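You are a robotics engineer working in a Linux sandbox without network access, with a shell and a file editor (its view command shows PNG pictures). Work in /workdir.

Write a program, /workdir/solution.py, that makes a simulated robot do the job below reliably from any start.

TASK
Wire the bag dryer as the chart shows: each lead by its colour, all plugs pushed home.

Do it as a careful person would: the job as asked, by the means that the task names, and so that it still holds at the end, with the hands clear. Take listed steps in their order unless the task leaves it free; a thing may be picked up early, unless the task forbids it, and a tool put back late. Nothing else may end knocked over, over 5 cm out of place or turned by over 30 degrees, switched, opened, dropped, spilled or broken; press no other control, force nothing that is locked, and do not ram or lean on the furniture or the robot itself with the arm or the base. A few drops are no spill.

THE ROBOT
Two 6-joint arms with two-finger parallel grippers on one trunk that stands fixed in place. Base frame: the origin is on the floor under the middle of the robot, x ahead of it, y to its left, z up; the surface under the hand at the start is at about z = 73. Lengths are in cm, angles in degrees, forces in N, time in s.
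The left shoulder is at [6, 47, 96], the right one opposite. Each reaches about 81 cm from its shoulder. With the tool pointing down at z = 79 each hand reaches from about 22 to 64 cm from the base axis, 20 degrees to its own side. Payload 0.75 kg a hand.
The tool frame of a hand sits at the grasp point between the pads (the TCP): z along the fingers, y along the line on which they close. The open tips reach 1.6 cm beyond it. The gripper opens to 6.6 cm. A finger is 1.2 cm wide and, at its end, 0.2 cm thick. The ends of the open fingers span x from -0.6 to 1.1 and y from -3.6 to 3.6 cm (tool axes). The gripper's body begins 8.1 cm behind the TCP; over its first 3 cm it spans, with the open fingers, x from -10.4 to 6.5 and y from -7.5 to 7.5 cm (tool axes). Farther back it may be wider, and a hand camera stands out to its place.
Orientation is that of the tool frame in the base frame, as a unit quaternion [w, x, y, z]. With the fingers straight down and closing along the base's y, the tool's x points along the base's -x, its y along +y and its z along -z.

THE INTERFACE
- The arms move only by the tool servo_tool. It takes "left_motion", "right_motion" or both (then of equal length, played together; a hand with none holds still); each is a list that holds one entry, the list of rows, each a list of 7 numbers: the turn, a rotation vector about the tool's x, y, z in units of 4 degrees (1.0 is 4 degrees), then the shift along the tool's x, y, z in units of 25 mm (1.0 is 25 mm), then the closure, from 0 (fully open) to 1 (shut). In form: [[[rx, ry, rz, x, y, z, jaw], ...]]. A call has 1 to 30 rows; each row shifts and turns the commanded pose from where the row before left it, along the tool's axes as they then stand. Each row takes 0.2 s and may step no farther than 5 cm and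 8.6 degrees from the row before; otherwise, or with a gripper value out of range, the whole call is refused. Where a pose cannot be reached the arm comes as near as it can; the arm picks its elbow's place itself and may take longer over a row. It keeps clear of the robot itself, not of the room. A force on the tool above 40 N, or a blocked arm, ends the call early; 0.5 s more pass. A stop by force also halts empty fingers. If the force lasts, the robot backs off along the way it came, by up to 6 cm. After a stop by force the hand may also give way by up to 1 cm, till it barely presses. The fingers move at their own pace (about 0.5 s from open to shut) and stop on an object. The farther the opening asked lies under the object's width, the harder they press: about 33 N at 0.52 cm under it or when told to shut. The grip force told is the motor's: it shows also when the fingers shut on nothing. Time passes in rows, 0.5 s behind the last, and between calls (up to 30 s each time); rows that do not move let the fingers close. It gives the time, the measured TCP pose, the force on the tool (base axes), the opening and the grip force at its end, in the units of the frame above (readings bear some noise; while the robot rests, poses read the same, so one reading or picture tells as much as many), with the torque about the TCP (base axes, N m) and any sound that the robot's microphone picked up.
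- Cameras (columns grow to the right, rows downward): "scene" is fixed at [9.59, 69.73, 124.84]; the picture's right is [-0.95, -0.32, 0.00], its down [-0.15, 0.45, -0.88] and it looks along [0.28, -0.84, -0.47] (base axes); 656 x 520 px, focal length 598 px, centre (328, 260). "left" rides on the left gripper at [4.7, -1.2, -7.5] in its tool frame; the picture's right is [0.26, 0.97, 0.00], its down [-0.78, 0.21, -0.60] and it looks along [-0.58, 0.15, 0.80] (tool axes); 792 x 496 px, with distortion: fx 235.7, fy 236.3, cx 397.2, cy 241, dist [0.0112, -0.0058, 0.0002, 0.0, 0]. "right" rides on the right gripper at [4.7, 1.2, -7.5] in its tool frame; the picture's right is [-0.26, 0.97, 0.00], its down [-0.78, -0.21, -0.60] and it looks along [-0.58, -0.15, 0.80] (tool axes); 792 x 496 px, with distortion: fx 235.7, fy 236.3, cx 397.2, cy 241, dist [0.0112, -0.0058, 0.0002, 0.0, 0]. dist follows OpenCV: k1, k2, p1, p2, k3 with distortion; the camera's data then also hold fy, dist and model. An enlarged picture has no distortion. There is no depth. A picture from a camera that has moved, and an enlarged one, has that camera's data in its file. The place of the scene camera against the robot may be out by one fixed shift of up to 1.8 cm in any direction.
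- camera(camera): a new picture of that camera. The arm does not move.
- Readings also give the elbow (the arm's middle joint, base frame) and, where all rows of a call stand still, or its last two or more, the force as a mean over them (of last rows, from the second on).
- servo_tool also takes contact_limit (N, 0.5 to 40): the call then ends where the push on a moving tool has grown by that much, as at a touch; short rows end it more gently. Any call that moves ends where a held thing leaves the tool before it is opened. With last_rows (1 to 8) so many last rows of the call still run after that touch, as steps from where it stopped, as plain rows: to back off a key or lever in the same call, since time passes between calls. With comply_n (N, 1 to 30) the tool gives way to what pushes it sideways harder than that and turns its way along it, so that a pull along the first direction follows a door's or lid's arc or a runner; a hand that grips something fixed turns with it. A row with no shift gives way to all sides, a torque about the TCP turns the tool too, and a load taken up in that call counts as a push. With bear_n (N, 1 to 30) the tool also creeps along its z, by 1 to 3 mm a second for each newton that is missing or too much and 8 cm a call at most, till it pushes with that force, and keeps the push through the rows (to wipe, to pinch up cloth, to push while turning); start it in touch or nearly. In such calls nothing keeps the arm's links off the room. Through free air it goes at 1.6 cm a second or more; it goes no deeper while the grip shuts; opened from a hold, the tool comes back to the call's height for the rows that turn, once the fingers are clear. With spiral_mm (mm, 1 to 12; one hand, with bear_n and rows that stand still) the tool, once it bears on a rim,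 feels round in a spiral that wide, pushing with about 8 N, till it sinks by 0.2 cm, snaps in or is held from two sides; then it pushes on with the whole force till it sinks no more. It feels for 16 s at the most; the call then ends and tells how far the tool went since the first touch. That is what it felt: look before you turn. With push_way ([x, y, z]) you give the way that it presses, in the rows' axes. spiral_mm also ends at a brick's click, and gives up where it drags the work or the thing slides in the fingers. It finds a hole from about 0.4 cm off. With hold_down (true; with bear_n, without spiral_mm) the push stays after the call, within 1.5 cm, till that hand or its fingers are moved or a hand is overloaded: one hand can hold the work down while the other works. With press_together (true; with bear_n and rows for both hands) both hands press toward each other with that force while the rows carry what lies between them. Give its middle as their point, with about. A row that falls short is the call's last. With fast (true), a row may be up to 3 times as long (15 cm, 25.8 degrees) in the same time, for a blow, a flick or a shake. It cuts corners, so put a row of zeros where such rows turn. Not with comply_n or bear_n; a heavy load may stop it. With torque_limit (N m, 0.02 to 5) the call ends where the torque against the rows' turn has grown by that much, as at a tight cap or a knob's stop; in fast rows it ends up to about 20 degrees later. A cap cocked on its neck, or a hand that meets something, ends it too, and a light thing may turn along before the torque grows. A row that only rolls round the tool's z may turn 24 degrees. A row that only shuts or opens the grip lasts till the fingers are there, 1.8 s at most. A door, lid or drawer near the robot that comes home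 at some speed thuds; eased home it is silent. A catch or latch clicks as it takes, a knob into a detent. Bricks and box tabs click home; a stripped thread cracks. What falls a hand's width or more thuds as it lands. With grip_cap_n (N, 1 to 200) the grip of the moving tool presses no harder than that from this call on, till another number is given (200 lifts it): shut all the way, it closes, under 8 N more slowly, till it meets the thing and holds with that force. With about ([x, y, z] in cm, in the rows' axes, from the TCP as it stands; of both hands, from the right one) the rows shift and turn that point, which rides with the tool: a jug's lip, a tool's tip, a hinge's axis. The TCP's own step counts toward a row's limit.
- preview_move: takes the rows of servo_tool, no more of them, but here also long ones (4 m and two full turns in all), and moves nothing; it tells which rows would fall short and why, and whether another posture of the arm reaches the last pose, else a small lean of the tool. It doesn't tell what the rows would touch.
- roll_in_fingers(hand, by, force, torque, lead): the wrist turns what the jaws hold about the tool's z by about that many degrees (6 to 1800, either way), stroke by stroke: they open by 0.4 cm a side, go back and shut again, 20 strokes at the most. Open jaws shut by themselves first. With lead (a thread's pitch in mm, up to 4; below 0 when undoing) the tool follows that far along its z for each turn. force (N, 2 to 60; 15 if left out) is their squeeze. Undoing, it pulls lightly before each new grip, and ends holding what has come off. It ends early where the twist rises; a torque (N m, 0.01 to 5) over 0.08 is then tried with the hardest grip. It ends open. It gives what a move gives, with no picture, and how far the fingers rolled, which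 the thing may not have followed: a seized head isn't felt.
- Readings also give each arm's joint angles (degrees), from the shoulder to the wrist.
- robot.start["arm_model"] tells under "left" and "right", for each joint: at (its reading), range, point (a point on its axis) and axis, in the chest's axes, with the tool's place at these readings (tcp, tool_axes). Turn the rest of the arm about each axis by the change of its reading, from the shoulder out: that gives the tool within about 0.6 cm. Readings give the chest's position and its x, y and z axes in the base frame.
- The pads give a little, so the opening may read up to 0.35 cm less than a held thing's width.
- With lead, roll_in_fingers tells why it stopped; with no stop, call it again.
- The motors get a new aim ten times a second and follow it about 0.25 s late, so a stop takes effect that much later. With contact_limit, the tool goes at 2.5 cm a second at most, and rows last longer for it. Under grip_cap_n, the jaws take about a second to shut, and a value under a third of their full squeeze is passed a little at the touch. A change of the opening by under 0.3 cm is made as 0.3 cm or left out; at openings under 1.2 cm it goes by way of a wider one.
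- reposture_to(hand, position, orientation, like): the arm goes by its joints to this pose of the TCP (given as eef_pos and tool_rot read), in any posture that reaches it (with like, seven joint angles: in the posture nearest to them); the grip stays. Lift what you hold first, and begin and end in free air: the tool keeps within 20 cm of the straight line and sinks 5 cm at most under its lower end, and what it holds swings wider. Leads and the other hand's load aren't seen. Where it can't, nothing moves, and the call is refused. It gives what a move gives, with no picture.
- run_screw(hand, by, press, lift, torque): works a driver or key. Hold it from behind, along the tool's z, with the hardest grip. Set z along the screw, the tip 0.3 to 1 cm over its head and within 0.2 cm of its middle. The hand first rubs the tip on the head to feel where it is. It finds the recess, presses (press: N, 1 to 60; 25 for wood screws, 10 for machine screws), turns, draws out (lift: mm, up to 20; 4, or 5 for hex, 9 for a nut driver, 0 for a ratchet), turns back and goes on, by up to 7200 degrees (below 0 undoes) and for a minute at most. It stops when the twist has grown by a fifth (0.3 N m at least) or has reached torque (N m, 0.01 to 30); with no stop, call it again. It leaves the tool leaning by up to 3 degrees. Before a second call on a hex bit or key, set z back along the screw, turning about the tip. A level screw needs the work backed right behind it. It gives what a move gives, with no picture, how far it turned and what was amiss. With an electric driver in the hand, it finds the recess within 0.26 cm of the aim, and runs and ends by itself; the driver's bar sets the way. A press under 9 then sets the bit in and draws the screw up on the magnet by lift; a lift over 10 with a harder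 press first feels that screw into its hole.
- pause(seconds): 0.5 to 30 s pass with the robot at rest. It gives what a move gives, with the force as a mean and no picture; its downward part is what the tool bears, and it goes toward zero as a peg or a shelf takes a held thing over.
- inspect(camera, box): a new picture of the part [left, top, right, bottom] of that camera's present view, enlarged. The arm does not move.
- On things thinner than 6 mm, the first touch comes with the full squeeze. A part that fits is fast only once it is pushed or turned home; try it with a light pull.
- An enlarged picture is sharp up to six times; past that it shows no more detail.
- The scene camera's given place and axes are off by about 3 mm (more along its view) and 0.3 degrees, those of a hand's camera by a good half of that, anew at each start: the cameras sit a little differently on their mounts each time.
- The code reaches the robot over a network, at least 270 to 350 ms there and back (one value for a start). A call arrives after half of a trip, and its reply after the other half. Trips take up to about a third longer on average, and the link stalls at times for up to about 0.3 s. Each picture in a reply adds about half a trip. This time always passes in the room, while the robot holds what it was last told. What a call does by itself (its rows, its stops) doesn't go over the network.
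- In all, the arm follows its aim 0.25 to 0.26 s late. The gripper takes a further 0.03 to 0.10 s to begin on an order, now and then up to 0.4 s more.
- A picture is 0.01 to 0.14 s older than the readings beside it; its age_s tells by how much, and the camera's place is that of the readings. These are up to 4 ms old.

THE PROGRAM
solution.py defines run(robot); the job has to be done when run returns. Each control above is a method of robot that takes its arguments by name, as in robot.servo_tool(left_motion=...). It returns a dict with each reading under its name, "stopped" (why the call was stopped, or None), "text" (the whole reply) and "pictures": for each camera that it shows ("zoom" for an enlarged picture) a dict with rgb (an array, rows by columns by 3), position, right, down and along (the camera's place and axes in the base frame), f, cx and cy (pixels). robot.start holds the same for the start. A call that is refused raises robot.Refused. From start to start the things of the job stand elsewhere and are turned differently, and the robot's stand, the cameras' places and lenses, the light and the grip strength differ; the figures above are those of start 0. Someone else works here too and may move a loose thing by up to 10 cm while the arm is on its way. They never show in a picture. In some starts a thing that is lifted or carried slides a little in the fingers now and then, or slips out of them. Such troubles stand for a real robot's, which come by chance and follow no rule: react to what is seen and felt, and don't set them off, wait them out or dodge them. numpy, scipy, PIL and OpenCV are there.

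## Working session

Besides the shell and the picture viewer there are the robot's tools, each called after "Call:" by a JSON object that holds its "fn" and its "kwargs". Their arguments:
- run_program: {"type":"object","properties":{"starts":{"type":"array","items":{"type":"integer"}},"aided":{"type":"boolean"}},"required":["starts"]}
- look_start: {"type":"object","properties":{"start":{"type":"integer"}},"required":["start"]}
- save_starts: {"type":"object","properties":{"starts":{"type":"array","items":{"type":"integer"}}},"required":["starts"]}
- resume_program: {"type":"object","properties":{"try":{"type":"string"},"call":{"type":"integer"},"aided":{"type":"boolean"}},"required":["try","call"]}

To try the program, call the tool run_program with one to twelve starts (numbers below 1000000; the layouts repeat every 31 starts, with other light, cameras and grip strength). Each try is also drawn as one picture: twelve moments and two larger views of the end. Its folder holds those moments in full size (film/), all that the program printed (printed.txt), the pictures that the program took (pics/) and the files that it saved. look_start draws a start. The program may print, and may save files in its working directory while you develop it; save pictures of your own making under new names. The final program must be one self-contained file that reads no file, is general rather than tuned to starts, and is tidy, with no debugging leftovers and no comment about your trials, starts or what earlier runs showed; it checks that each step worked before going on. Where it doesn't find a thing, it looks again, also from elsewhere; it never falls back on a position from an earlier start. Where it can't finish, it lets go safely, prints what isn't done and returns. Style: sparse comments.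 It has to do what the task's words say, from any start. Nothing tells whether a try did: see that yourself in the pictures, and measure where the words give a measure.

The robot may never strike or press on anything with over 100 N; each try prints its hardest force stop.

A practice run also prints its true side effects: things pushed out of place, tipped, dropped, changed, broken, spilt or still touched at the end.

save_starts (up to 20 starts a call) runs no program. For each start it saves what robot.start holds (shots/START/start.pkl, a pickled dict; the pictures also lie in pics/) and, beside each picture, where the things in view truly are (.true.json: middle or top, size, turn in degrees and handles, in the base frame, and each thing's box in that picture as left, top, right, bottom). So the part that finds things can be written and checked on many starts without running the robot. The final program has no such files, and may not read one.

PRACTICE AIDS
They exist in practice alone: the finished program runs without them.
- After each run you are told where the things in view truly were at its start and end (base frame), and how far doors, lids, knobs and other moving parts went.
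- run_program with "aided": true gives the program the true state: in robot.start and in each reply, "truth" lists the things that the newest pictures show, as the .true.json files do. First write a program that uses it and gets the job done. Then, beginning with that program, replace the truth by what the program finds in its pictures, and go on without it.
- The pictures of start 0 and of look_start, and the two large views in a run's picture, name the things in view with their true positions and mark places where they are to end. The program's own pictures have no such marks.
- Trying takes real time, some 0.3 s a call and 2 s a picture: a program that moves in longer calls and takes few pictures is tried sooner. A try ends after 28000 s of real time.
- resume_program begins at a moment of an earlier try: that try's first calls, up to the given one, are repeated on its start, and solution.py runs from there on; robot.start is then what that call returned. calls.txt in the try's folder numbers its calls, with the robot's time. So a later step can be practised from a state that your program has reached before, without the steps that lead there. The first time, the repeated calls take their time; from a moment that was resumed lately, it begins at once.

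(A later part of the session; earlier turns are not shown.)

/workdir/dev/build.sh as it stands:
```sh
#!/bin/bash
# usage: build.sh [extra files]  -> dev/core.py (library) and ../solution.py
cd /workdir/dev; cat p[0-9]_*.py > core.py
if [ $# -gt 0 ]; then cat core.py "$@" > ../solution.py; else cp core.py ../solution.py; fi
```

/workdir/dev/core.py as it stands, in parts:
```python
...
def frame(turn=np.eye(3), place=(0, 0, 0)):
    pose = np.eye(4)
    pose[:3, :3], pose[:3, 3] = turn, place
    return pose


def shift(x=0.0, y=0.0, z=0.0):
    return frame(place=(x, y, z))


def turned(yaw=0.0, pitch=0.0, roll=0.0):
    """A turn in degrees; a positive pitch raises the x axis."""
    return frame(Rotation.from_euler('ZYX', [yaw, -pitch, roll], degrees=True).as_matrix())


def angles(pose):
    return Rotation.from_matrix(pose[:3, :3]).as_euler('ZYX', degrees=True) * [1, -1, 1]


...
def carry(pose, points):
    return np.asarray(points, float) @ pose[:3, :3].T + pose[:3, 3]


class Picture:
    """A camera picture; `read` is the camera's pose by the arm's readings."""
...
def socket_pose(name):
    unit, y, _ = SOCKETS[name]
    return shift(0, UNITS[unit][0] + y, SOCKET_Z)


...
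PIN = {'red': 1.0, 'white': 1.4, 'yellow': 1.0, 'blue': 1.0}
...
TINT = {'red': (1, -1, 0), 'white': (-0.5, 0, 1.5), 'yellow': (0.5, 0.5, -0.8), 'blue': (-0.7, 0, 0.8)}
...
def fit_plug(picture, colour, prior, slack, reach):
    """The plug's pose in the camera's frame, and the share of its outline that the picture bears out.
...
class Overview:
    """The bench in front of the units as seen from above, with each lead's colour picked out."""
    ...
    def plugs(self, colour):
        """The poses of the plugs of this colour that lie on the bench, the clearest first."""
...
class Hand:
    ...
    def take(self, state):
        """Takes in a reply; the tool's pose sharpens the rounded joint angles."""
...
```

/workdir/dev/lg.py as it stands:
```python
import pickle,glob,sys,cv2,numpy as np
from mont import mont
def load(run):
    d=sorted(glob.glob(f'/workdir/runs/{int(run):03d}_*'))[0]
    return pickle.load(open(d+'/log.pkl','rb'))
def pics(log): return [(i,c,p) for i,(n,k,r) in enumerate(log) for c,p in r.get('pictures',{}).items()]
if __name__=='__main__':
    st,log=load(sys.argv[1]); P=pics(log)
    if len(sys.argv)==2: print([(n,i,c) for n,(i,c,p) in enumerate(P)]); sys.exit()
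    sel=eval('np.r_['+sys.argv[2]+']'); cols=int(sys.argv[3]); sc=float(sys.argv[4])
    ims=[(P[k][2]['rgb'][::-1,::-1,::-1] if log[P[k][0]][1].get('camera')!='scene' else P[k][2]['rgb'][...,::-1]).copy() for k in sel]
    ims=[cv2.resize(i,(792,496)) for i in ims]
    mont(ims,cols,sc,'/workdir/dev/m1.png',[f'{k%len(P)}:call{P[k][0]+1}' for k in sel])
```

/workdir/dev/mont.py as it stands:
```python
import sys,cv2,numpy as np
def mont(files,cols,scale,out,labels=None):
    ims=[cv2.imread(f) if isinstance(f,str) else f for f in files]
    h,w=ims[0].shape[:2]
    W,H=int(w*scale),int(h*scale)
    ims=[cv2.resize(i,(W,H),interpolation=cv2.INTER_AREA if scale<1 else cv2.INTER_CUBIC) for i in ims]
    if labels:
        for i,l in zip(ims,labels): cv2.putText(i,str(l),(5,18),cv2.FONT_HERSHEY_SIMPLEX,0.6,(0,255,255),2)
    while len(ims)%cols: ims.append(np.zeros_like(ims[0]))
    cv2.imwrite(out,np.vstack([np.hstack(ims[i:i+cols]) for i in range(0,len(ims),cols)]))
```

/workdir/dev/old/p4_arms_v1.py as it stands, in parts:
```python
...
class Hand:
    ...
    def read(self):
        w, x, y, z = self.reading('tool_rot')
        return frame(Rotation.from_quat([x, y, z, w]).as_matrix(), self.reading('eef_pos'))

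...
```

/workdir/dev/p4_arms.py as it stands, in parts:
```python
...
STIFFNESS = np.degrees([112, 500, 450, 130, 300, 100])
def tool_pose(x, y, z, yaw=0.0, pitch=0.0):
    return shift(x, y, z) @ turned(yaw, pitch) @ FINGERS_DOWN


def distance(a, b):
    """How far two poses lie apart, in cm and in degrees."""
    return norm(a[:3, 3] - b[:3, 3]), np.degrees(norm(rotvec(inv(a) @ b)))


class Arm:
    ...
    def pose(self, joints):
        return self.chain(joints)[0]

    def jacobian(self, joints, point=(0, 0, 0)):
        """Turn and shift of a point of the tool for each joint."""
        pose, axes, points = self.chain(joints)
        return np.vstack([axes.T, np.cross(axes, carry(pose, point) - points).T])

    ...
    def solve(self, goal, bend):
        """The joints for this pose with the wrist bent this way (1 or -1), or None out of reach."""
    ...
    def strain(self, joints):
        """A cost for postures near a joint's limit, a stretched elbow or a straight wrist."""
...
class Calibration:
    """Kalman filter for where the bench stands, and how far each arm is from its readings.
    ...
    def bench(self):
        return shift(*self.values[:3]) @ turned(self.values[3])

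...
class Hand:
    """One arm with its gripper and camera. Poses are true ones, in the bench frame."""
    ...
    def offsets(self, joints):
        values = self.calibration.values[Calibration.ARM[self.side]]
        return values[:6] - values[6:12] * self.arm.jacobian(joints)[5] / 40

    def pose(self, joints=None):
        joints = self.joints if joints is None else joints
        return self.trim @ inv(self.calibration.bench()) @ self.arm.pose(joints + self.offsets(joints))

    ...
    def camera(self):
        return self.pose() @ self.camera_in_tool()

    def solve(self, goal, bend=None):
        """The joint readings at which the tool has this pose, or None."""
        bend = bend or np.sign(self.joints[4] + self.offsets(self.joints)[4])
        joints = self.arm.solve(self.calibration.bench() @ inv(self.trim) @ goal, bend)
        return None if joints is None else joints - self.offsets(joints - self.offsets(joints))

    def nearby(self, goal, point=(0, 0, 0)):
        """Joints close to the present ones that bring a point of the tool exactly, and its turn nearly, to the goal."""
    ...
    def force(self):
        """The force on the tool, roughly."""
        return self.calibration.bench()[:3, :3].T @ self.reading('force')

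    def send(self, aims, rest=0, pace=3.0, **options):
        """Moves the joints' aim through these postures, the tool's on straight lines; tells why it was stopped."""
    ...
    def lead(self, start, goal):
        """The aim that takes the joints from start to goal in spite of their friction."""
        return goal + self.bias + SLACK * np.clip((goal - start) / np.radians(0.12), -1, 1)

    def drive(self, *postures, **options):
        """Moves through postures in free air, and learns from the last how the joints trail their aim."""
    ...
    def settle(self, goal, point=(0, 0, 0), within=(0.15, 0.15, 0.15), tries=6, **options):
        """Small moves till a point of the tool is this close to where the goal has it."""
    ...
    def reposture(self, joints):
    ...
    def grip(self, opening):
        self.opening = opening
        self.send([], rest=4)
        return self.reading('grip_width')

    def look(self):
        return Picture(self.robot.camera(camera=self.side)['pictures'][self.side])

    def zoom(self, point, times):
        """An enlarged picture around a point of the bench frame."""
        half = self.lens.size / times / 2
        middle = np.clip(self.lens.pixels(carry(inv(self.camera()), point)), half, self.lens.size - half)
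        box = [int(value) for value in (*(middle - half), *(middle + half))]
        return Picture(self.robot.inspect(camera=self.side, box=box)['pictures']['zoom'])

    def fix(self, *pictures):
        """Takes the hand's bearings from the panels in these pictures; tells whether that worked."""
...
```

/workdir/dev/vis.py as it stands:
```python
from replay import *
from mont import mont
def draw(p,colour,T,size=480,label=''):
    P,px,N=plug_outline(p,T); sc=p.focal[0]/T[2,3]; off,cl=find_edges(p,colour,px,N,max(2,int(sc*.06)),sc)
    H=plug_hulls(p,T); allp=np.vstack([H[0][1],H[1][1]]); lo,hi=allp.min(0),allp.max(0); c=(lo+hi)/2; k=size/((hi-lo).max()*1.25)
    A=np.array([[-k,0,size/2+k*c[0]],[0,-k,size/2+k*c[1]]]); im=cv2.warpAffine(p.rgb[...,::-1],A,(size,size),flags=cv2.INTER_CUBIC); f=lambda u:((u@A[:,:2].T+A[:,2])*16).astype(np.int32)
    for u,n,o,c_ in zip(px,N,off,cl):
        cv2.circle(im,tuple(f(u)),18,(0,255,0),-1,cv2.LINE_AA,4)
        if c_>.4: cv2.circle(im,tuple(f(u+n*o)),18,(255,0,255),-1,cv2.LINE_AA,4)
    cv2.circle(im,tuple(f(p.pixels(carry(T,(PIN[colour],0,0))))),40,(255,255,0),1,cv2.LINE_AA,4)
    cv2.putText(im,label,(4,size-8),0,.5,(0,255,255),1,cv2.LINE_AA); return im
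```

```bash
cd /workdir/dev; sed -i '/abs(self.aim - self.joints) > 0.15/d' p4_arms.py
cat > p5_job.py <<'E'

# ---------------------------------------------------------------- the job

GRIP_AHEAD, READY_OPENING, SAFE_Z = 1.5, 2.9, 12.0


def note(*words):
    pass


def grasp_pose(pitch):
    """The tool's pose in the plug's frame, with the fingertips just clear of the bench."""
    return tool_pose(-GRIP_AHEAD, 0, 1.1 * np.sin(np.radians(pitch)) - 0.46, 0, pitch) @ shift(z=-1.6)


def level(plug):
    return shift(*plug[:3, 3]) @ turned(angles(plug)[0])


class Job:
    def __init__(self, robot):
        self.robot, self.calibration = robot, Calibration()
        self.hands = [Hand(robot, side, self.calibration) for side in ('left', 'right')]

    def travel(self, hand, goal, bend=None):
        """Takes the empty hand to the goal, over the leads and clear of the units."""
        def above(pose):
            return shift(min(0, -7 - pose[0, 3]), 0, max(0, SAFE_Z - pose[2, 3])) @ pose

        bend = bend or min((1, -1), key=lambda way: hand.arm.strain(hand.solve(goal, way)) - 0.1 * way * np.sign(hand.joints[4]))
        up, over, end = hand.solve(above(hand.pose())), hand.solve(above(goal), bend), hand.solve(goal, bend)
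        if end is None:
            return False
        over = end if over is None else over
        if up is not None and hand.pose()[2, 3] < SAFE_Z - 3:
            hand.drive(hand.nearby(above(hand.pose())))
        hand.trim = np.eye(4)
        if hand.joints[4] * over[4] < 0 or abs(hand.joints - over)[3] > 2:
            note('reposture', np.degrees(hand.joints), np.degrees(over))
            hand.reposture(over)
            hand.drive(end, rest=1)
        else:
            hand.drive(over, end, rest=1)
        return distance(hand.pose(), goal)[0] < 2

    def park(self, hand):
        self.travel(hand, inv(self.calibration.bench()) @ tool_pose(30, 36 * hand.sign, 97, 0, 10))

    def calibrate(self, hand):
        for y, z, yaw, pitch in ((18, 19, 0, 40), (24, 12, -8, 50), (12, 10, 8, 45)):
            self.travel(hand, tool_pose(-13, y * hand.sign, z, yaw * hand.sign, pitch))
            note(hand.side, 'fix', hand.fix(hand.look()), np.degrees(hand.joints))

    def survey(self, hand, y):
        self.travel(hand, tool_pose(-19, y, 17, 0, 20))
        picture = hand.look()
        hand.fix(picture)
        return Overview(picture, hand.camera())

    def plan(self, plug, socket):
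        """The easiest way to take this plug to the socket, as (hand, wrist bend, tool pitch, plug roll)."""
        options = []
        for hand in self.hands:
            for bend in (1, -1):
                for pitch in (35,) if socket == 'blower' else (25, 30, 35):
                    grasp = grasp_pose(pitch)
                    taking = max(hand.arm.strain(hand.solve(shift(z=z) @ level(plug) @ grasp, bend)) for z in (0, 4))
                    for roll in (0, -10 * hand.sign, -20 * hand.sign):
                        home = socket_pose(socket) @ turned(roll=roll) @ grasp
                        putting = max(hand.arm.strain(hand.solve(shift(x) @ home, bend)) for x in (-3, 1))
                        lever = abs((self.calibration.bench() @ home)[1, 3] - hand.arm.points[0, 1])
                        cost = taking + putting + abs(roll) / 60 + (pitch - 25) / 100 + lever / 40 - 0.05 * bend
                        options.append((cost, hand, bend, pitch, roll))
        best = min(options, key=lambda option: option[0])
        note('plan', best[0], best[1].side, best[2:])
        return best[1:] if best[0] < np.inf else None

    def measure(self, hand, colour, plug, slack, reach):
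        """The plug's pose from a close look, and how well it is borne out."""
        wide = hand.look()
        close = hand.zoom(carry(plug, (-1.7, 0, 0)), 4)
        seen, _ = fit_plug(wide, colour, inv(hand.camera()) @ plug, slack, reach)
        seen, share = fit_plug(close, colour, seen, (3, 4, 3, 0.4, 0.3, 0.4), 0.15)
        fixed = hand.fix(wide)
        plug = hand.camera() @ seen
        note('measure', fixed, plug[:3, 3], angles(plug), share)
        return plug, share

    def pick(self, hand, colour, plug, bend, pitch):
        """Grasps the plug; gives its pose in the tool's frame."""
        grasp = grasp_pose(pitch)
        hand.opening = READY_OPENING
        self.travel(hand, shift(z=3) @ level(plug) @ grasp, bend)
        plug, share = self.measure(hand, colour, plug, (4, 4, 10, 1, 1, 0.4), 0.8)
        goal = level(plug) @ grasp
        hand.settle(shift(z=1.3) @ goal, (0, 0, 1.6), (0.25, 0.2, 0.4))
        ok = hand.settle(goal, (0, 0, 1.6), (0.2, 0.2, 0.1))
        note('down', ok, (inv(level(plug)) @ hand.pose() @ shift(z=1.6))[:3, 3], hand.force())
        note('width', hand.grip(0))
        return inv(grasp)

    def carry_to(self, hand, colour, held, home):
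        start = hand.pose()
        ready = shift(-PIN[colour] - 1.2) @ home @ inv(held)
        lifted = shift(min(0, ready[0, 3] - 1 - start[0, 3]), 0, 4) @ start
        hand.drive(hand.nearby(shift(z=1.5) @ start), hand.solve(lifted), hand.solve(shift(-1.5, 0, 0.5) @ ready), hand.solve(ready), pace=1.5, rest=1)
        plug, share = self.measure(hand, colour, hand.pose() @ held, (2, 5, 2, 0.4, 0.2, 0.3), 0.5)
        return inv(hand.pose()) @ plug
E
cat > d_log.py <<'E'

import pickle, time, glob
np.set_printoptions(precision=2, suppress=True, linewidth=170)
RESUME = None
SPY = None
def note(*words):
    print(f'[{len(SPY.log)}]', *[round(float(w), 2) if isinstance(w, (float, np.floating)) else w for w in words])
class Spy:
    def __init__(s, robot):
        s._r = robot; s.start = robot.start; s.log = []; s.Refused = robot.Refused; s.script = []
        if RESUME:
            s.start, log = pickle.load(open(sorted(glob.glob(f'/workdir/runs/{RESUME[0]:03d}_*'))[0] + '/log.pkl', 'rb'))
            s.script = log[:RESUME[1]]
    def __getattr__(s, name):
        f = getattr(s._r, name)
        def call(**kw):
            if s.script:
                n, k, r = s.script.pop(0)
                assert n == name, (n, name, len(s.log))
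                s.log.append((n, k, r))
                if not s.script: print('--- live ---')
                return r
            r = f(**kw); s.log.append((name, kw, r))
            more = [l for l in r['text'].split('\n') if not l.startswith(('left', 'right', 'chest', 't:'))] if 'left_eef_pos' in r else []
            if more or r['stopped']: note('!!', r['stopped'], more)
            return r
        return call
    def save(s):
        pickle.dump((s.start, s.log), open('log.pkl', 'wb'))
def run(robot):
    global SPY
    SPY = Spy(robot)
    try: trial(SPY)
    finally: SPY.save()
E
cat > x6.py <<'E'

def trial(robot):
    job = Job(robot); L, R = job.hands
    job.park(R); job.calibrate(L)
    view = job.survey(L, 16)
    for c in TINT: note(c, [(p[:3, 3], angles(p), round(s, 2)) for p, s in view.plugs(c)])
    colour, socket = 'red', '1'
    plug = min([p for p, s in view.plugs(colour)], key=lambda p: p[1, 3])
    h, bend, pitch, roll = job.plan(plug, socket)
    held = job.pick(h, colour, plug, bend, pitch)
    home = socket_pose(socket) @ turned(roll=roll)
    held = job.carry_to(h, colour, held, home)
    tipf = held @ shift(PIN[colour]); tip = tipf[:3, 3]
    def now(): return inv(socket_pose(socket)) @ h.pose() @ tipf
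    def rep(tag): note(tag, now()[:3, 3], angles(now()), h.force(), np.degrees(h.aim - h.joints), np.degrees(h.bias))
    def goal(x, y=0, z=0): return shift(x, y, z) @ home @ inv(tipf)
    rep('ready')
    for x in (-.9, -.7, -.5, -.5, -.35, -.2, -.1):
        h.drive(h.nearby(goal(x), tip)); rep('approach')
    job.measure(h, colour, h.pose() @ held, (2, 5, 2, 0.4, 0.2, 0.3), 0.3); rep('looked')
    def press(F):
        x = now()[0, 3]
        q, qa = h.nearby(goal(x), tip), h.nearby(goal(x + .25), tip)
        load = h.arm.jacobian(h.joints + h.offsets(h.joints), tip)[3:].T @ job.calibration.bench()[:3, 0] * F / STIFFNESS
        h.send([h.lead(h.joints, qa) - qa + q + load], rest=2, pace=.5); rep(f'press {F}')
    for k in range(12):
        press(2)
        if now()[0, 3] > .4: break
    job.measure(h, colour, h.pose() @ held, (2, 5, 2, 0.4, 0.2, 0.3), 0.3); rep('looked')
    if now()[0, 3] > .4:
        for F in range(4, 27, 2):
            press(F)
            if h.clicks or h.state['stopped']: break
        job.measure(h, colour, h.pose() @ held, (2, 5, 2, 0.4, 0.2, 0.3), 0.3); rep('looked')
        press(F / 2); press(0); press(0)
        job.measure(h, colour, h.pose() @ held, (2, 5, 2, 0.4, 0.2, 0.3), 0.3); rep('looked')
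        h.grip(2.4); rep('open')
        h.drive(h.nearby(h.pose() @ shift(z=-3)), rest=2, pace=1)
        job.measure(h, colour, home, (2, 5, 2, 0.4, 0.2, 0.3), 0.3)
E
./build.sh d_log.py x6.py
```

```text
(no output)
```

Call:
{"fn": "run_program", "kwargs": {"starts": [0], "aided": true}}

```text
start 0: the program ran to its end; ended at 55 s after 42 calls; force stops 0; side effects: dr red lead a is still touched; picture: runs/011_start0/film.png
truly, at the start (base frame, cm): red lead middle [24.5, 15.0, 73.2]; red plug middle [36.0, 1.5, 73.6], turned -90.0 degrees; red plug middle [35.8, 28.5, 73.6], turned -90.0 degrees; white lead middle [28.7, 13.1, 73.3]; white plug middle [37.6, 5.9, 73.6], turned -86.0 degrees; white plug middle [36.6, 21.4, 73.6], turned -86.0 degrees; yellow lead middle [32.6, -15.2, 73.3]; yellow plug middle [42.4, -9.4, 73.6], turned -102.0 degrees; yellow plug middle [39.1, -24.5, 73.6], turned -102.0 degrees; blue lead middle [26.8, -17.8, 73.2]; blue plug middle [37.7, -4.0, 73.6], turned -88.0 degrees; blue plug middle [38.5, -31.0, 73.6], turned -88.0 degrees; wiring chart middle [70.4, -0.6, 86.3], turned -88.0 degrees
truly, at the end (base frame, cm): red lead middle [29.3, 16.1, 74.1]; red plug middle [45.9, 6.0, 77.2], turned -90.0 degrees; red plug middle [35.8, 28.5, 73.6], turned -90.0 degrees; white lead middle [28.7, 13.1, 73.3]; white plug middle [37.6, 5.9, 73.6], turned -86.0 degrees; white plug middle [36.6, 21.4, 73.6], turned -86.0 degrees; yellow lead middle [32.6, -15.2, 73.3]; yellow plug middle [42.4, -9.4, 73.6], turned -102.0 degrees; yellow plug middle [39.1, -24.5, 73.6], turned -102.0 degrees; blue lead middle [26.8, -17.8, 73.2]; blue plug middle [37.7, -4.0, 73.6], turned -88.0 degrees;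 blue plug middle [38.5, -31.0, 73.6], turned -88.0 degrees; wiring chart middle [70.4, -0.6, 86.3], turned -88.0 degrees
.25 -0.08 -0.13  0.02]
[25] approach [-0.14 -0.   -0.13] [ 0.07 -0.03  0.14] [-1.71  2.46  0.4 ] [-0.23  0.22 -0.13 -0.08 -0.41  0.04] [-0.06 -0.46 -0.05 -0.08 -0.24  0.03]
[26] approach [-0.16 -0.02 -0.17] [ 0.18 -0.34 -0.05] [ 1.31 -2.45 -1.8 ] [-0.13 -1.48  0.43 -0.46 -0.47  0.18] [-0.04 -0.59  0.09 -0.34 -0.31  0.12]
[28] measure True [-1.14  6.03  3.85] [ 0.19 -0.12  0.21] 0.65
[28] looked [-0.13  0.02 -0.15] [ 0.15 -0.23  0.08] [ 1.3  -2.46 -1.8 ] [-0.13 -1.48  0.43 -0.46 -0.47  0.18] [-0.04 -0.59  0.09 -0.34 -0.31  0.12]
[29] press 2 [0.13 0.02 0.01] [-0.01  0.03 -0.23] [-1.15  1.15 -2.6 ] [-0.66 -0.65 -0.01 -0.8  -0.18  0.45] [-0.04 -0.59  0.09 -0.34 -0.31  0.12]
[30] press 2 [0.22 0.02 0.  ] [ 0.02  0.14 -0.26] [-2.6   2.61  0.2 ] [-0.85  0.24 -0.46 -0.33  0.15 -0.04] [-0.04 -0.59  0.09 -0.34 -0.31  0.12]
[31] press 2 [0.24 0.02 0.01] [-0.06  0.14 -0.12] [-3.02  2.13 -0.2 ] [-0.93  0.26 -0.5  -0.26  0.04 -0.03] [-0.04 -0.59  0.09 -0.34 -0.31  0.12]
[32] press 2 [0.29 0.   0.02] [ 0.06  0.16 -0.01] [-4.45  1.38  0.1 ] [-0.95  0.13 -0.22 -0.25 -0.24 -0.07] [-0.04 -0.59  0.09 -0.34 -0.31  0.12]
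[33] press 2 [0.32 0.01 0.03] [0.03 0.16 0.02] [-4.18  2.97  0.2 ] [-0.98  0.18 -0.3  -0.23 -0.23 -0.08] [-0.04 -0.59  0.09 -0.34 -0.31  0.12]
[34] press 2 [ 0.34 -0.    0.02] [0.03 0.17 0.01] [-5.28  3.12  1.2 ] [-0.99  0.17 -0.3  -0.2  -0.2  -0.12] [-0.04 -0.59  0.09 -0.34 -0.31  0.12]
[35] press 2 [ 0.34 -0.   -0.01] [0.04 0.15 0.03] [-3.37  3.14  1.1 ] [-1.01  0.14 -0.3  -0.2  -0.21 -0.15] [-0.04 -0.59  0.09 -0.34 -0.31  0.12]
[36] press 2 [ 0.35 -0.   -0.01] [0.05 0.15 0.01] [-4.99  2.91  1.7 ] [-1.    0.14 -0.3  -0.21 -0.2  -0.14] [-0.04 -0.59  0.09 -0.34 -0.31  0.12]
[37] press 2 [ 0.37  0.   -0.01] [ 0.05  0.16 -0.  ] [-5.05  3.71  2.3 ] [-0.99  0.14 -0.31 -0.19 -0.18 -0.16] [-0.04 -0.59  0.09 -0.34 -0.31  0.12]
[38] press 2 [ 0.37 -0.01 -0.01] [-0.03  0.16  0.06] [-5.56  3.63  1.4 ] [-1.01  0.13 -0.29 -0.19 -0.21 -0.08] [-0.04 -0.59  0.09 -0.34 -0.31  0.12]
[39] press 2 [ 0.38 -0.   -0.01] [0.03 0.15 0.07] [-4.59  2.79  1.  ] [-1.01  0.12 -0.26 -0.2  -0.27 -0.12] [-0.04 -0.59  0.09 -0.34 -0.31  0.12]
[40] press 2 [ 0.39 -0.01 -0.01] [0.03 0.16 0.06] [-5.53  4.33  1.2 ] [-1.02  0.12 -0.25 -0.19 -0.25 -0.13] [-0.04 -0.59  0.09 -0.34 -0.31  0.12]
[42] measure True [-0.57  6.    3.95] [ 0.01  1.72 -0.16] 0.67
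[42] looked [ 0.38 -0.02 -0.03] [ 0.09  0.12 -0.03] [-5.52  4.34  1.2 ] [-1.02  0.12 -0.25 -0.19 -0.25 -0.13] [-0.04 -0.59  0.09 -0.34 -0.31  0.12]
```

```bash
cd /workdir/dev; head -c 4200 ../runs/011_start0/printed.txt; python3 lg.py 11; python3 lg.py 11 "3,4,6,9,10,11" 3 .7
```

```text
[3] left fix True [ 58.14   7.91 117.9  -52.32  43.6   94.3 ]
[5] left fix True [  55.26    9.52  142.85 -102.78   35.52  143.9 ]
[7] left fix True [ 66.8   29.26 110.33 -60.9   50.17 121.9 ]
[9] red [(array([-10.71,  28.48,   0.43]), array([ 0.41, -0.35,  0.62]), 0.98), (array([-10.63,   1.61,   0.48]), array([ 0.38, -1.48,  0.52]), 0.86)]
[9] white [(array([-9.12,  5.93,  0.36]), array([ 3.32, -1.53, -0.13]), 0.81), (array([-10.03,  21.56,   0.27]), array([ 5.31, -0.21,  5.34]), 0.75)]
[9] yellow []
[9] blue [(array([-8.89, -3.81,  0.49]), array([ 1.53, -0.81,  0.14]), 0.89)]
[9] plan 0.94 left (1, 25, 0)
[12] measure True [-10.59   1.54   0.42] [ 0.35 -0.06 -1.02] 0.98
[15] down True [-1.48  0.07  0.04] [-1.04  2.23  1.6 ]
[16] width 1.18
[19] measure True [-2.31  6.04  3.86] [ 0.15  0.08 -0.71] 0.69
[19] ready [-1.31  0.04 -0.14] [ 0.15  0.08 -0.71] [-2.15  1.38  1.  ] [-0.28  0.47 -0.63  0.13  0.09 -0.29] [-0.05 -0.35 -0.24  0.03 -0.11 -0.12]
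[20] approach [-1.03  0.01 -0.06] [ 0.12  0.06 -0.25] [-2.38  3.29 -0.2 ] [-0.32  0.59 -0.92  0.26  0.36 -0.59] [-0.11 -0.27 -0.5   0.11  0.11 -0.4 ]
[21] approach [-0.67  0.02  0.  ] [ 0.11  0.03 -0.22] [-1.58  3.46  0.6 ] [-0.22  0.61 -0.89  0.18  0.44 -0.52] [-0.06 -0.22 -0.58  0.09  0.24 -0.47]
[22] approach [-0.5  -0.03  0.05] [ 0.13  0.02 -0.27] [-1.38  3.25  0.6 ] [-0.22  0.68 -0.92  0.1   0.52 -0.62] [-0.05 -0.16 -0.63  0.04  0.35 -0.56]
[23] approach [-0.42 -0.02  0.04] [-0.21 -0.04  0.31] [-2.09  3.18  0.6 ] [ 0.01  0.37 -0.39 -0.12  0.01 -0.04] [-0.03 -0.26 -0.36 -0.02  0.09 -0.25]
[24] approach [-0.39 -0.03  0.05] [-0.27 -0.09  0.31] [-1.27  0.85 -1.  ] [-0.26 -0.35  0.08 -0.12 -0.37  0.2 ] [-0.07 -0.28 -0.25 -0.08 -0.13  0.02]
[25] approach [-0.14 -0.   -0.13] [ 0.07 -0.03  0.14] [-1.71  2.46  0.4 ] [-0.23  0.22 -0.13 -0.08 -0.41  0.04] [-0.06 -0.46 -0.05 -0.08 -0.24  0.03]
[26] approach [-0.16 -0.02 -0.17] [ 0.18 -0.34 -0.05] [ 1.31 -2.45 -1.8 ] [-0.13 -1.48  0.43 -0.46 -0.47  0.18] [-0.04 -0.59  0.09 -0.34 -0.31  0.12]
[28] measure True [-1.14  6.03  3.85] [ 0.19 -0.12  0.21] 0.65
[28] looked [-0.13  0.02 -0.15] [ 0.15 -0.23  0.08] [ 1.3  -2.46 -1.8 ] [-0.13 -1.48  0.43 -0.46 -0.47  0.18] [-0.04 -0.59  0.09 -0.34 -0.31  0.12]
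[29] press 2 [0.13 0.02 0.01] [-0.01  0.03 -0.23] [-1.15  1.15 -2.6 ] [-0.66 -0.65 -0.01 -0.8  -0.18  0.45] [-0.04 -0.59  0.09 -0.34 -0.31  0.12]
[30] press 2 [0.22 0.02 0.  ] [ 0.02  0.14 -0.26] [-2.6   2.61  0.2 ] [-0.85  0.24 -0.46 -0.33  0.15 -0.04] [-0.04 -0.59  0.09 -0.34 -0.31  0.12]
[31] press 2 [0.24 0.02 0.01] [-0.06  0.14 -0.12] [-3.02  2.13 -0.2 ] [-0.93  0.26 -0.5  -0.26  0.04 -0.03] [-0.04 -0.59  0.09 -0.34 -0.31  0.12]
[32] press 2 [0.29 0.   0.02] [ 0.06  0.16 -0.01] [-4.45  1.38  0.1 ] [-0.95  0.13 -0.22 -0.25 -0.24 -0.07] [-0.04 -0.59  0.09 -0.34 -0.31  0.12]
[33] press 2 [0.32 0.01 0.03] [0.03 0.16 0.02] [-4.18  2.97  0.2 ] [-0.98  0.18 -0.3  -0.23 -0.23 -0.08] [-0.04 -0.59  0.09 -0.34 -0.31  0.12]
[34] press 2 [ 0.34 -0.    0.02] [0.03 0.17 0.01] [-5.28  3.12  1.2 ] [-0.99  0.17 -0.3  -0.2  -0.2  -0.12] [-0.04 -0.59  0.09 -0.34 -0.31  0.12]
[35] press 2 [ 0.34 -0.   -0.01] [0.04 0.15 0.03] [-3.37  3.14  1.1 ] [-1.01  0.14 -0.3  -0.2  -0.21 -0.15] [-0.04 -0.59  0.09 -0.34 -0.31  0.12]
[36] press 2 [ 0.35 -0.   -0.01] [0.05 0.15 0.01] [-4.99  2.91  1.7 ] [-1.    0.14 -0.3  -0.21 -0.2  -0.14] [-0.04 -0.59  0.09 -0.34 -0.31  0.12]
[37] press 2 [ 0.37  0.   -0.01] [ 0.05  0.16 -0.  ] [-5.05  3.71  2.3 ] [-0.99  0.14 -0.31 -0.19 -0.18 -0.16] [-0.04 -0.59  0.09 -0.34 -0.31  0.12]
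[38] press 2 [ 0.37 -0.01 -0.01] [-0.03  0.16  0.06] [-5.56  3.63  1.4 ] [-1.01  0.13 -0.29 -0.19 -0.21 -0.08] [-0.04 -0.59  0.09 -0.34 -0.31  0.12]
[39] press 2 [ 0.38 -0.   -0.01] [0.03 0.15 0.07] [-4.59  2.79  1.  ] [-1.01  0.12 -0.26 -0.2  -0.27 -0.12] [-0.04 -0.59  0.09 -0.34 -0.31  0.12]
[40] press 2 [ 0.39 -0.01 -0.01] [0.03 0.16 0.06] [-5.53  4.33  1.2 ] [-1.02  0.12 -0.25 -0.19 -0.25 -0.13] [-0.04 -0.59  0.09 -0.34 -0.31  0.12]
[42] measure True [-0.57  6.    3.95] [ 0.01  1.72 -0.16] 0.67
[42] looked [ 0.38 -0.02 -0.03] [ 0.09  0.12 -0.03] [-5.52  4.34  1.2 ] [-1.02  0.12 -0.25 -0.19 -0.25 -0.13] [-0.04 -0.59  0.09 -0.34 -0.31  0.12]
[(0, 2, 'left'), (1, 4, 'left'), (2, 6, 'left'), (3, 8, 'left'), (4, 10, 'left'), (5, 11, 'zoom'), (6, 17, 'left'), (7, 18, 'zoom'), (8, 26, 'left'), (9, 27, 'zoom'), (10, 40, 'left'), (11, 41, 'zoom')]
```

View /workdir/dev/m1.png

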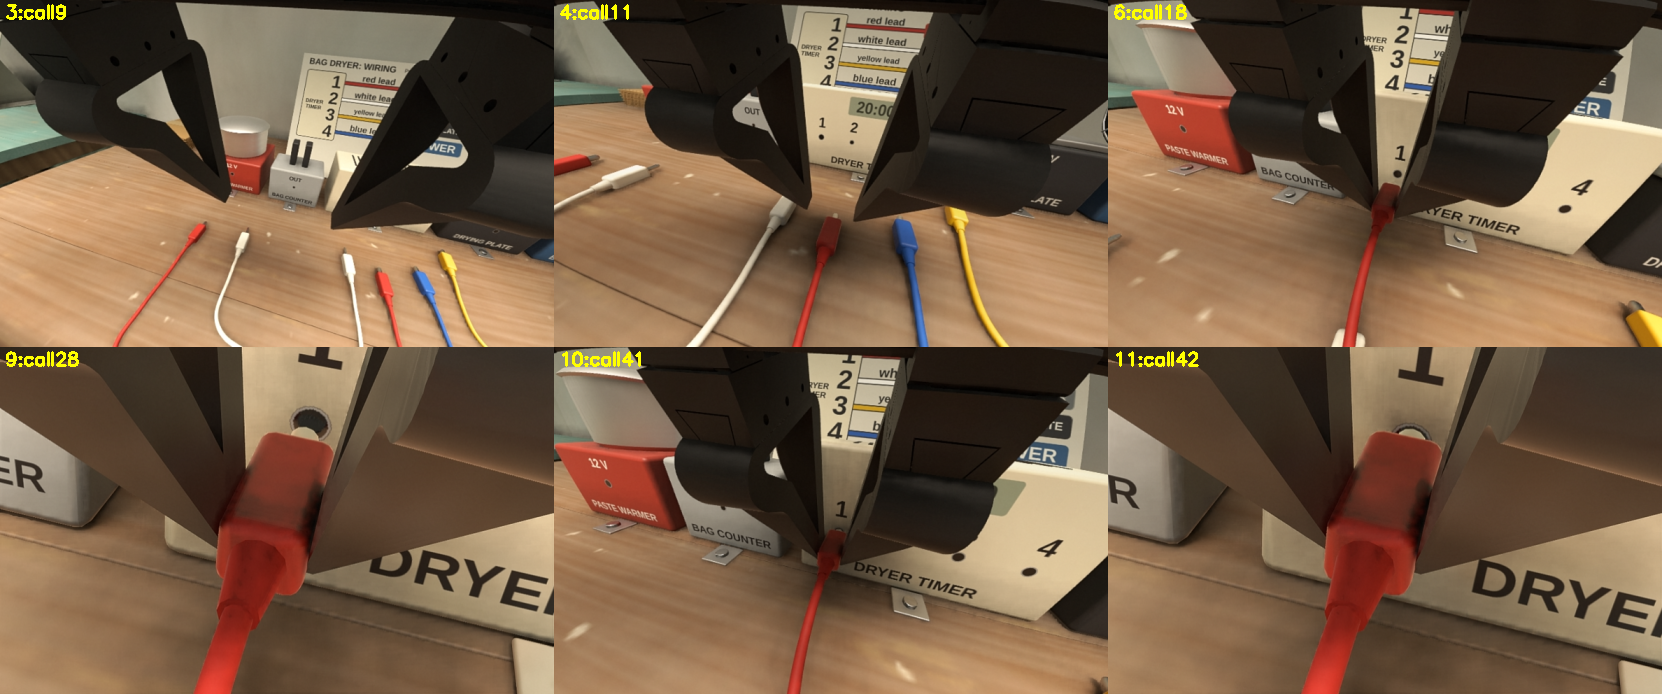

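```bash
cd /workdir/dev; sed -i 's/^    if now()\[0, 3\] > .4:$/    if now()[0, 3] > .3:/; 1s/.*/RESUME = (11, 42)/' x6.py; python3 - <<'E'
s=open('d_log.py').read()
s=s.replace("def note(*words):\n","def note(*words):\n    if SPY.script: return\n")
open('d_log.py','w').write(s)
E
./build.sh d_log.py x6.py
```

```text
(no output)
```

Call:
{"fn": "resume_program", "kwargs": {"try": "011_start0", "call": 42, "aided": true}}

```text
start 0: the program ran to its end; ended at 85 s after 20 calls; force stops 0; side effects: none; picture: runs/012_start0/film.png
truly, at the start (base frame, cm): red lead middle [24.5, 15.0, 73.2]; red plug middle [36.0, 1.5, 73.6], turned -90.0 degrees; red plug middle [35.8, 28.5, 73.6], turned -90.0 degrees; white lead middle [28.7, 13.1, 73.3]; white plug middle [37.6, 5.9, 73.6], turned -86.0 degrees; white plug middle [36.6, 21.4, 73.6], turned -86.0 degrees; yellow lead middle [32.6, -15.2, 73.3]; yellow plug middle [42.4, -9.4, 73.6], turned -102.0 degrees; yellow plug middle [39.1, -24.5, 73.6], turned -102.0 degrees; blue lead middle [26.8, -17.8, 73.2]; blue plug middle [37.7, -4.0, 73.6], turned -88.0 degrees; blue plug middle [38.5, -31.0, 73.6], turned -88.0 degrees; wiring chart middle [70.4, -0.6, 86.3], turned -88.0 degrees
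truly, at the end (base frame, cm): red lead middle [29.7, 16.1, 74.1]; red plug middle [46.6, 6.0, 77.2], turned -90.0 degrees; red plug middle [35.8, 28.5, 73.6], turned -90.0 degrees; white lead middle [28.7, 13.1, 73.3]; white plug middle [37.6, 5.9, 73.6], turned -86.0 degrees; white plug middle [36.6, 21.4, 73.6], turned -86.0 degrees; yellow lead middle [32.6, -15.2, 73.3]; yellow plug middle [42.4, -9.4, 73.6], turned -102.0 degrees; yellow plug middle [39.1, -24.5, 73.6], turned -102.0 degrees; blue lead middle [26.8, -17.8, 73.2]; blue plug middle [37.7, -4.0, 73.6], turned -88.0 degrees; blue plug middle [38.5, -31.0, 73.6], turned -88.0 degrees; wiring chart middle [70.4, -0.6, 86.3], turned -88.0 degrees
10.25   3.65  -0.6 ] [-3.08 -0.05 -0.43 -1.16 -0.28  0.12] [-0.04 -0.59  0.09 -0.34 -0.31  0.12]
[46] press 10 [ 0.63 -0.02  0.  ] [-0.1  -0.13 -0.04] [-11.63   1.81  -1.5 ] [-3.76 -0.08 -0.45 -1.55 -0.47  0.54] [-0.04 -0.59  0.09 -0.34 -0.31  0.12]
[47] press 12 [ 0.78 -0.03  0.03] [-0.21 -0.03 -0.22] [-10.64  -0.64  -1.7 ] [-4.4  -0.08 -0.63 -1.89 -0.21  0.6 ] [-0.04 -0.59  0.09 -0.34 -0.31  0.12]
[48] !! None ['heard: snap']
[48] press 14 [ 1.08 -0.02  0.01] [-0.16  0.01 -0.05] [-11.62  -0.09  -0.6 ] [-5.05 -0.39 -0.24 -2.01 -0.59  0.77] [-0.04 -0.59  0.09 -0.34 -0.31  0.12]
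[49] press 16 [ 1.08 -0.02  0.01] [-0.18 -0.3  -0.11] [-17.72   2.18  -0.7 ] [-5.94 -0.12 -0.84 -2.43 -0.58  0.77] [-0.04 -0.59  0.09 -0.34 -0.31  0.12]
[50] press 18 [ 1.1  -0.02  0.01] [-0.13 -0.33 -0.14] [-20.06   1.28   0.4 ] [-6.61 -0.2  -0.87 -2.89 -0.66  0.77] [-0.04 -0.59  0.09 -0.34 -0.31  0.12]
[51] !! stopped in row 3 (left hand): the arm was blocked; the commanded pose is now the measured one ['stops so far: 1', 'stopped in row 3 (left hand): the arm was blocked; the commanded pose is now the measured one']
[51] press 20 [ 1.07 -0.02 -0.03] [-0.08 -0.34  0.01] [-1.52  1.97  5.3 ] [-0.04 -0.59  0.09 -0.34 -0.31  0.12] [-0.04 -0.59  0.09 -0.34 -0.31  0.12]
[53] measure True [0.09 6.   3.98] [-0.35  1.62 -0.17] 0.63
[53] looked [ 1.05 -0.01 -0.03] [-0.14 -0.36  0.04] [-1.5   1.98  5.3 ] [-0.04 -0.59  0.09 -0.34 -0.31  0.12] [-0.04 -0.59  0.09 -0.34 -0.31  0.12]
[54] !! None ['stops so far: 1']
[54] press 10.0 [ 1.08 -0.02 -0.  ] [-0.23 -0.33 -0.06] [-13.82   4.     5.  ] [-3.71 -0.04 -0.48 -2.04 -0.64  0.88] [-0.04 -0.59  0.09 -0.34 -0.31  0.12]
[55] !! None ['stops so far: 1']
[55] press 0 [ 1.05 -0.01 -0.03] [-0.12 -0.15  0.09] [-3.69  4.29  4.7 ] [-0.17  0.15 -0.06 -0.61 -0.33  0.41] [-0.04 -0.59  0.09 -0.34 -0.31  0.12]
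[56] !! None ['stops so far: 1']
[56] press 0 [ 1.05 -0.01 -0.03] [-0.07 -0.14  0.07] [-5.78  4.5   6.3 ] [-0.2   0.12 -0.   -0.57 -0.44  0.38] [-0.04 -0.59  0.09 -0.34 -0.31  0.12]
[58] measure True [0.13 5.99 3.96] [-0.64  2.91  0.29] 0.65
[58] looked [ 1.04 -0.02 -0.02] [-0.05 -0.14  0.09] [-5.76  4.53  6.3 ] [-0.2   0.12 -0.   -0.57 -0.44  0.38] [-0.04 -0.59  0.09 -0.34 -0.31  0.12]
[59] !! None ['stops so far: 1']
[59] open [ 1.11 -0.05 -0.  ] [-0.12 -0.04 -0.06] [-0.55  0.83 -0.1 ] [-0.15  0.13 -0.   -0.54 -0.24  0.41] [-0.04 -0.59  0.09 -0.34 -0.31  0.12]
[60] !! None ['stops so far: 1']
[62] measure True [0.26 6.04 3.85] [-0.01  4.92  2.51] 0.89
```

```bash
cd /workdir/dev; cat > replay.py <<'E'
from core import *
from lg import load
np.set_printoptions(precision=2,suppress=True,linewidth=170)
class Dummy:
    def __init__(s,st): s.start=st
def walk(run):
    """yields (index, hand, pictures at that pose) after the fix"""
    st,log=load(run); cal=Calibration(); H={s:Hand(Dummy(st),s,cal) for s in('left','right')}; i=0
    while i<len(log):
        n,k,r=log[i]
        if 'left_eef_pos' in r:
            for h in H.values():
                q=h.joints; h.take(r)
                if abs(q-h.joints).max()>.3: h.trim=np.eye(4)
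        if n in('camera','inspect') and k['camera']!='scene':
            j=i; ps=[]
            while j<len(log) and log[j][0] in('camera','inspect') and log[j][1]['camera']==k['camera']:
                ps.append(Picture(list(log[j][2]['pictures'].values())[0])); ps[-1].truth=log[j][2].get('truth'); j+=1
            h=H[k['camera']]; h.prior=h.camera(); h.fixed=h.fix(ps[0])
            yield i,h,ps
            i=j
        else: i+=1
E
cat > t18.py <<'E'
from vis import *
V=[]
for i,h,ps in walk(12):
    if i<39: continue
    C=h.camera(); T=inv(C)@shift(0 if i>45 else -.6,6,4)
    for k in range(2):
        T,q=fit_plug(ps[1],'red',T,(3,4,3,.4,.3,.4),.15); W=C@T; print(i,W[:3,3],angles(W),round(q,2))
    print([(t['centre'],t['tilt'],t['yaw']) for t in ps[0].truth if t['name']=='red plug'])
    V.append(draw(ps[1],'red',T,440,str(i)))
mont(V,4,1,'m1.png')
E
python3 t18.py
```

```text
40 [-0.58  6.    3.95] [ 0.09  1.43 -0.12] 0.68
40 [-0.56  6.    3.95] [-0.02  1.83 -0.24] 0.68
[([45.9, 6.0, 77.2], 91, -90.0), ([35.8, 28.5, 73.6], 90, -90.0)]
51 [0.09 6.   3.98] [-0.33  1.52 -0.08] 0.63
51 [0.09 6.   3.98] [-0.36  1.58 -0.18] 0.64
[([46.6, 6.0, 77.2], 90, -90.0), ([35.8, 28.5, 73.6], 90, -90.0)]
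56 [0.12 5.98 3.97] [-0.64  2.51  0.57] 0.64
56 [0.13 5.99 3.96] [-0.57  2.98  0.37] 0.63
[([46.6, 6.0, 77.2], 90, -90.0), ([35.8, 28.5, 73.6], 90, -90.0)]
60 [0.2  6.04 3.88] [0.22 3.42 2.75] 0.91
60 [0.23 6.04 3.87] [0.1  4.17 2.86] 0.89
[([46.6, 6.0, 77.2], 90, -90.0), ([35.8, 28.5, 73.6], 90, -90.0)]
```

View /workdir/dev/m1.png

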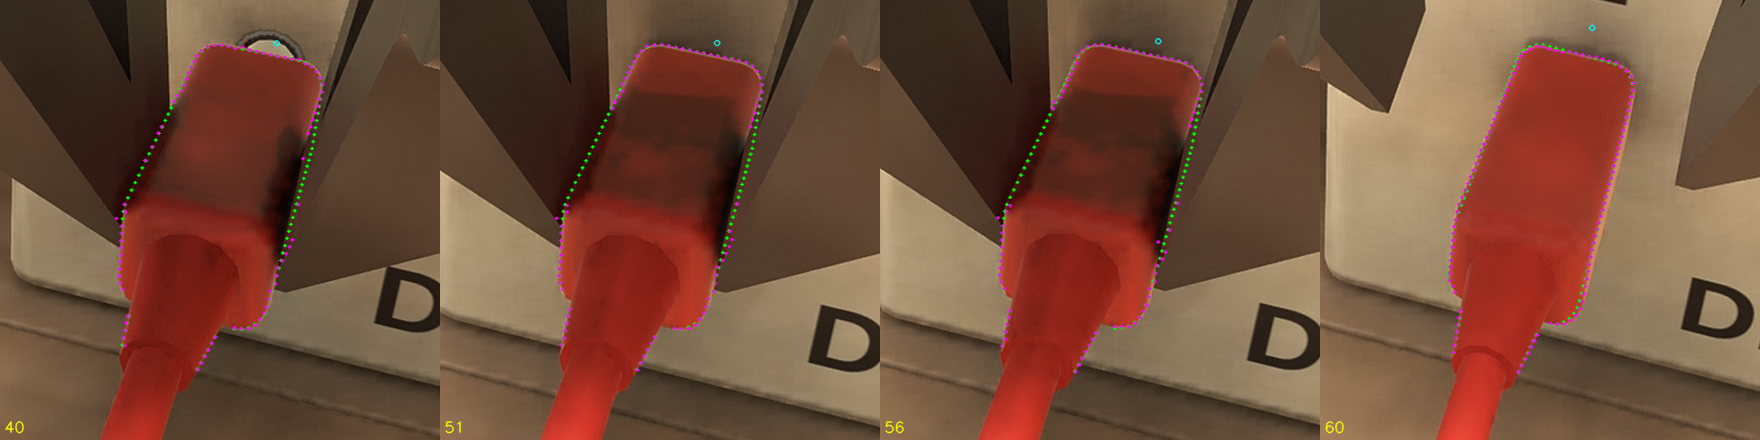

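```bash
cd /workdir
ls runs/012_start0/film; python3 -c "
import cv2;print(cv2.imread('runs/012_start0/film.png').shape)"
```

```text
00_0s.png
01_6s.png
02_20s.png
03_26s.png
04_32s.png
05_42s.png
06_48s.png
07_61s.png
08_66s.png
09_71s.png
10_84s.png
11_85s.png
(1000, 1280, 3)
```

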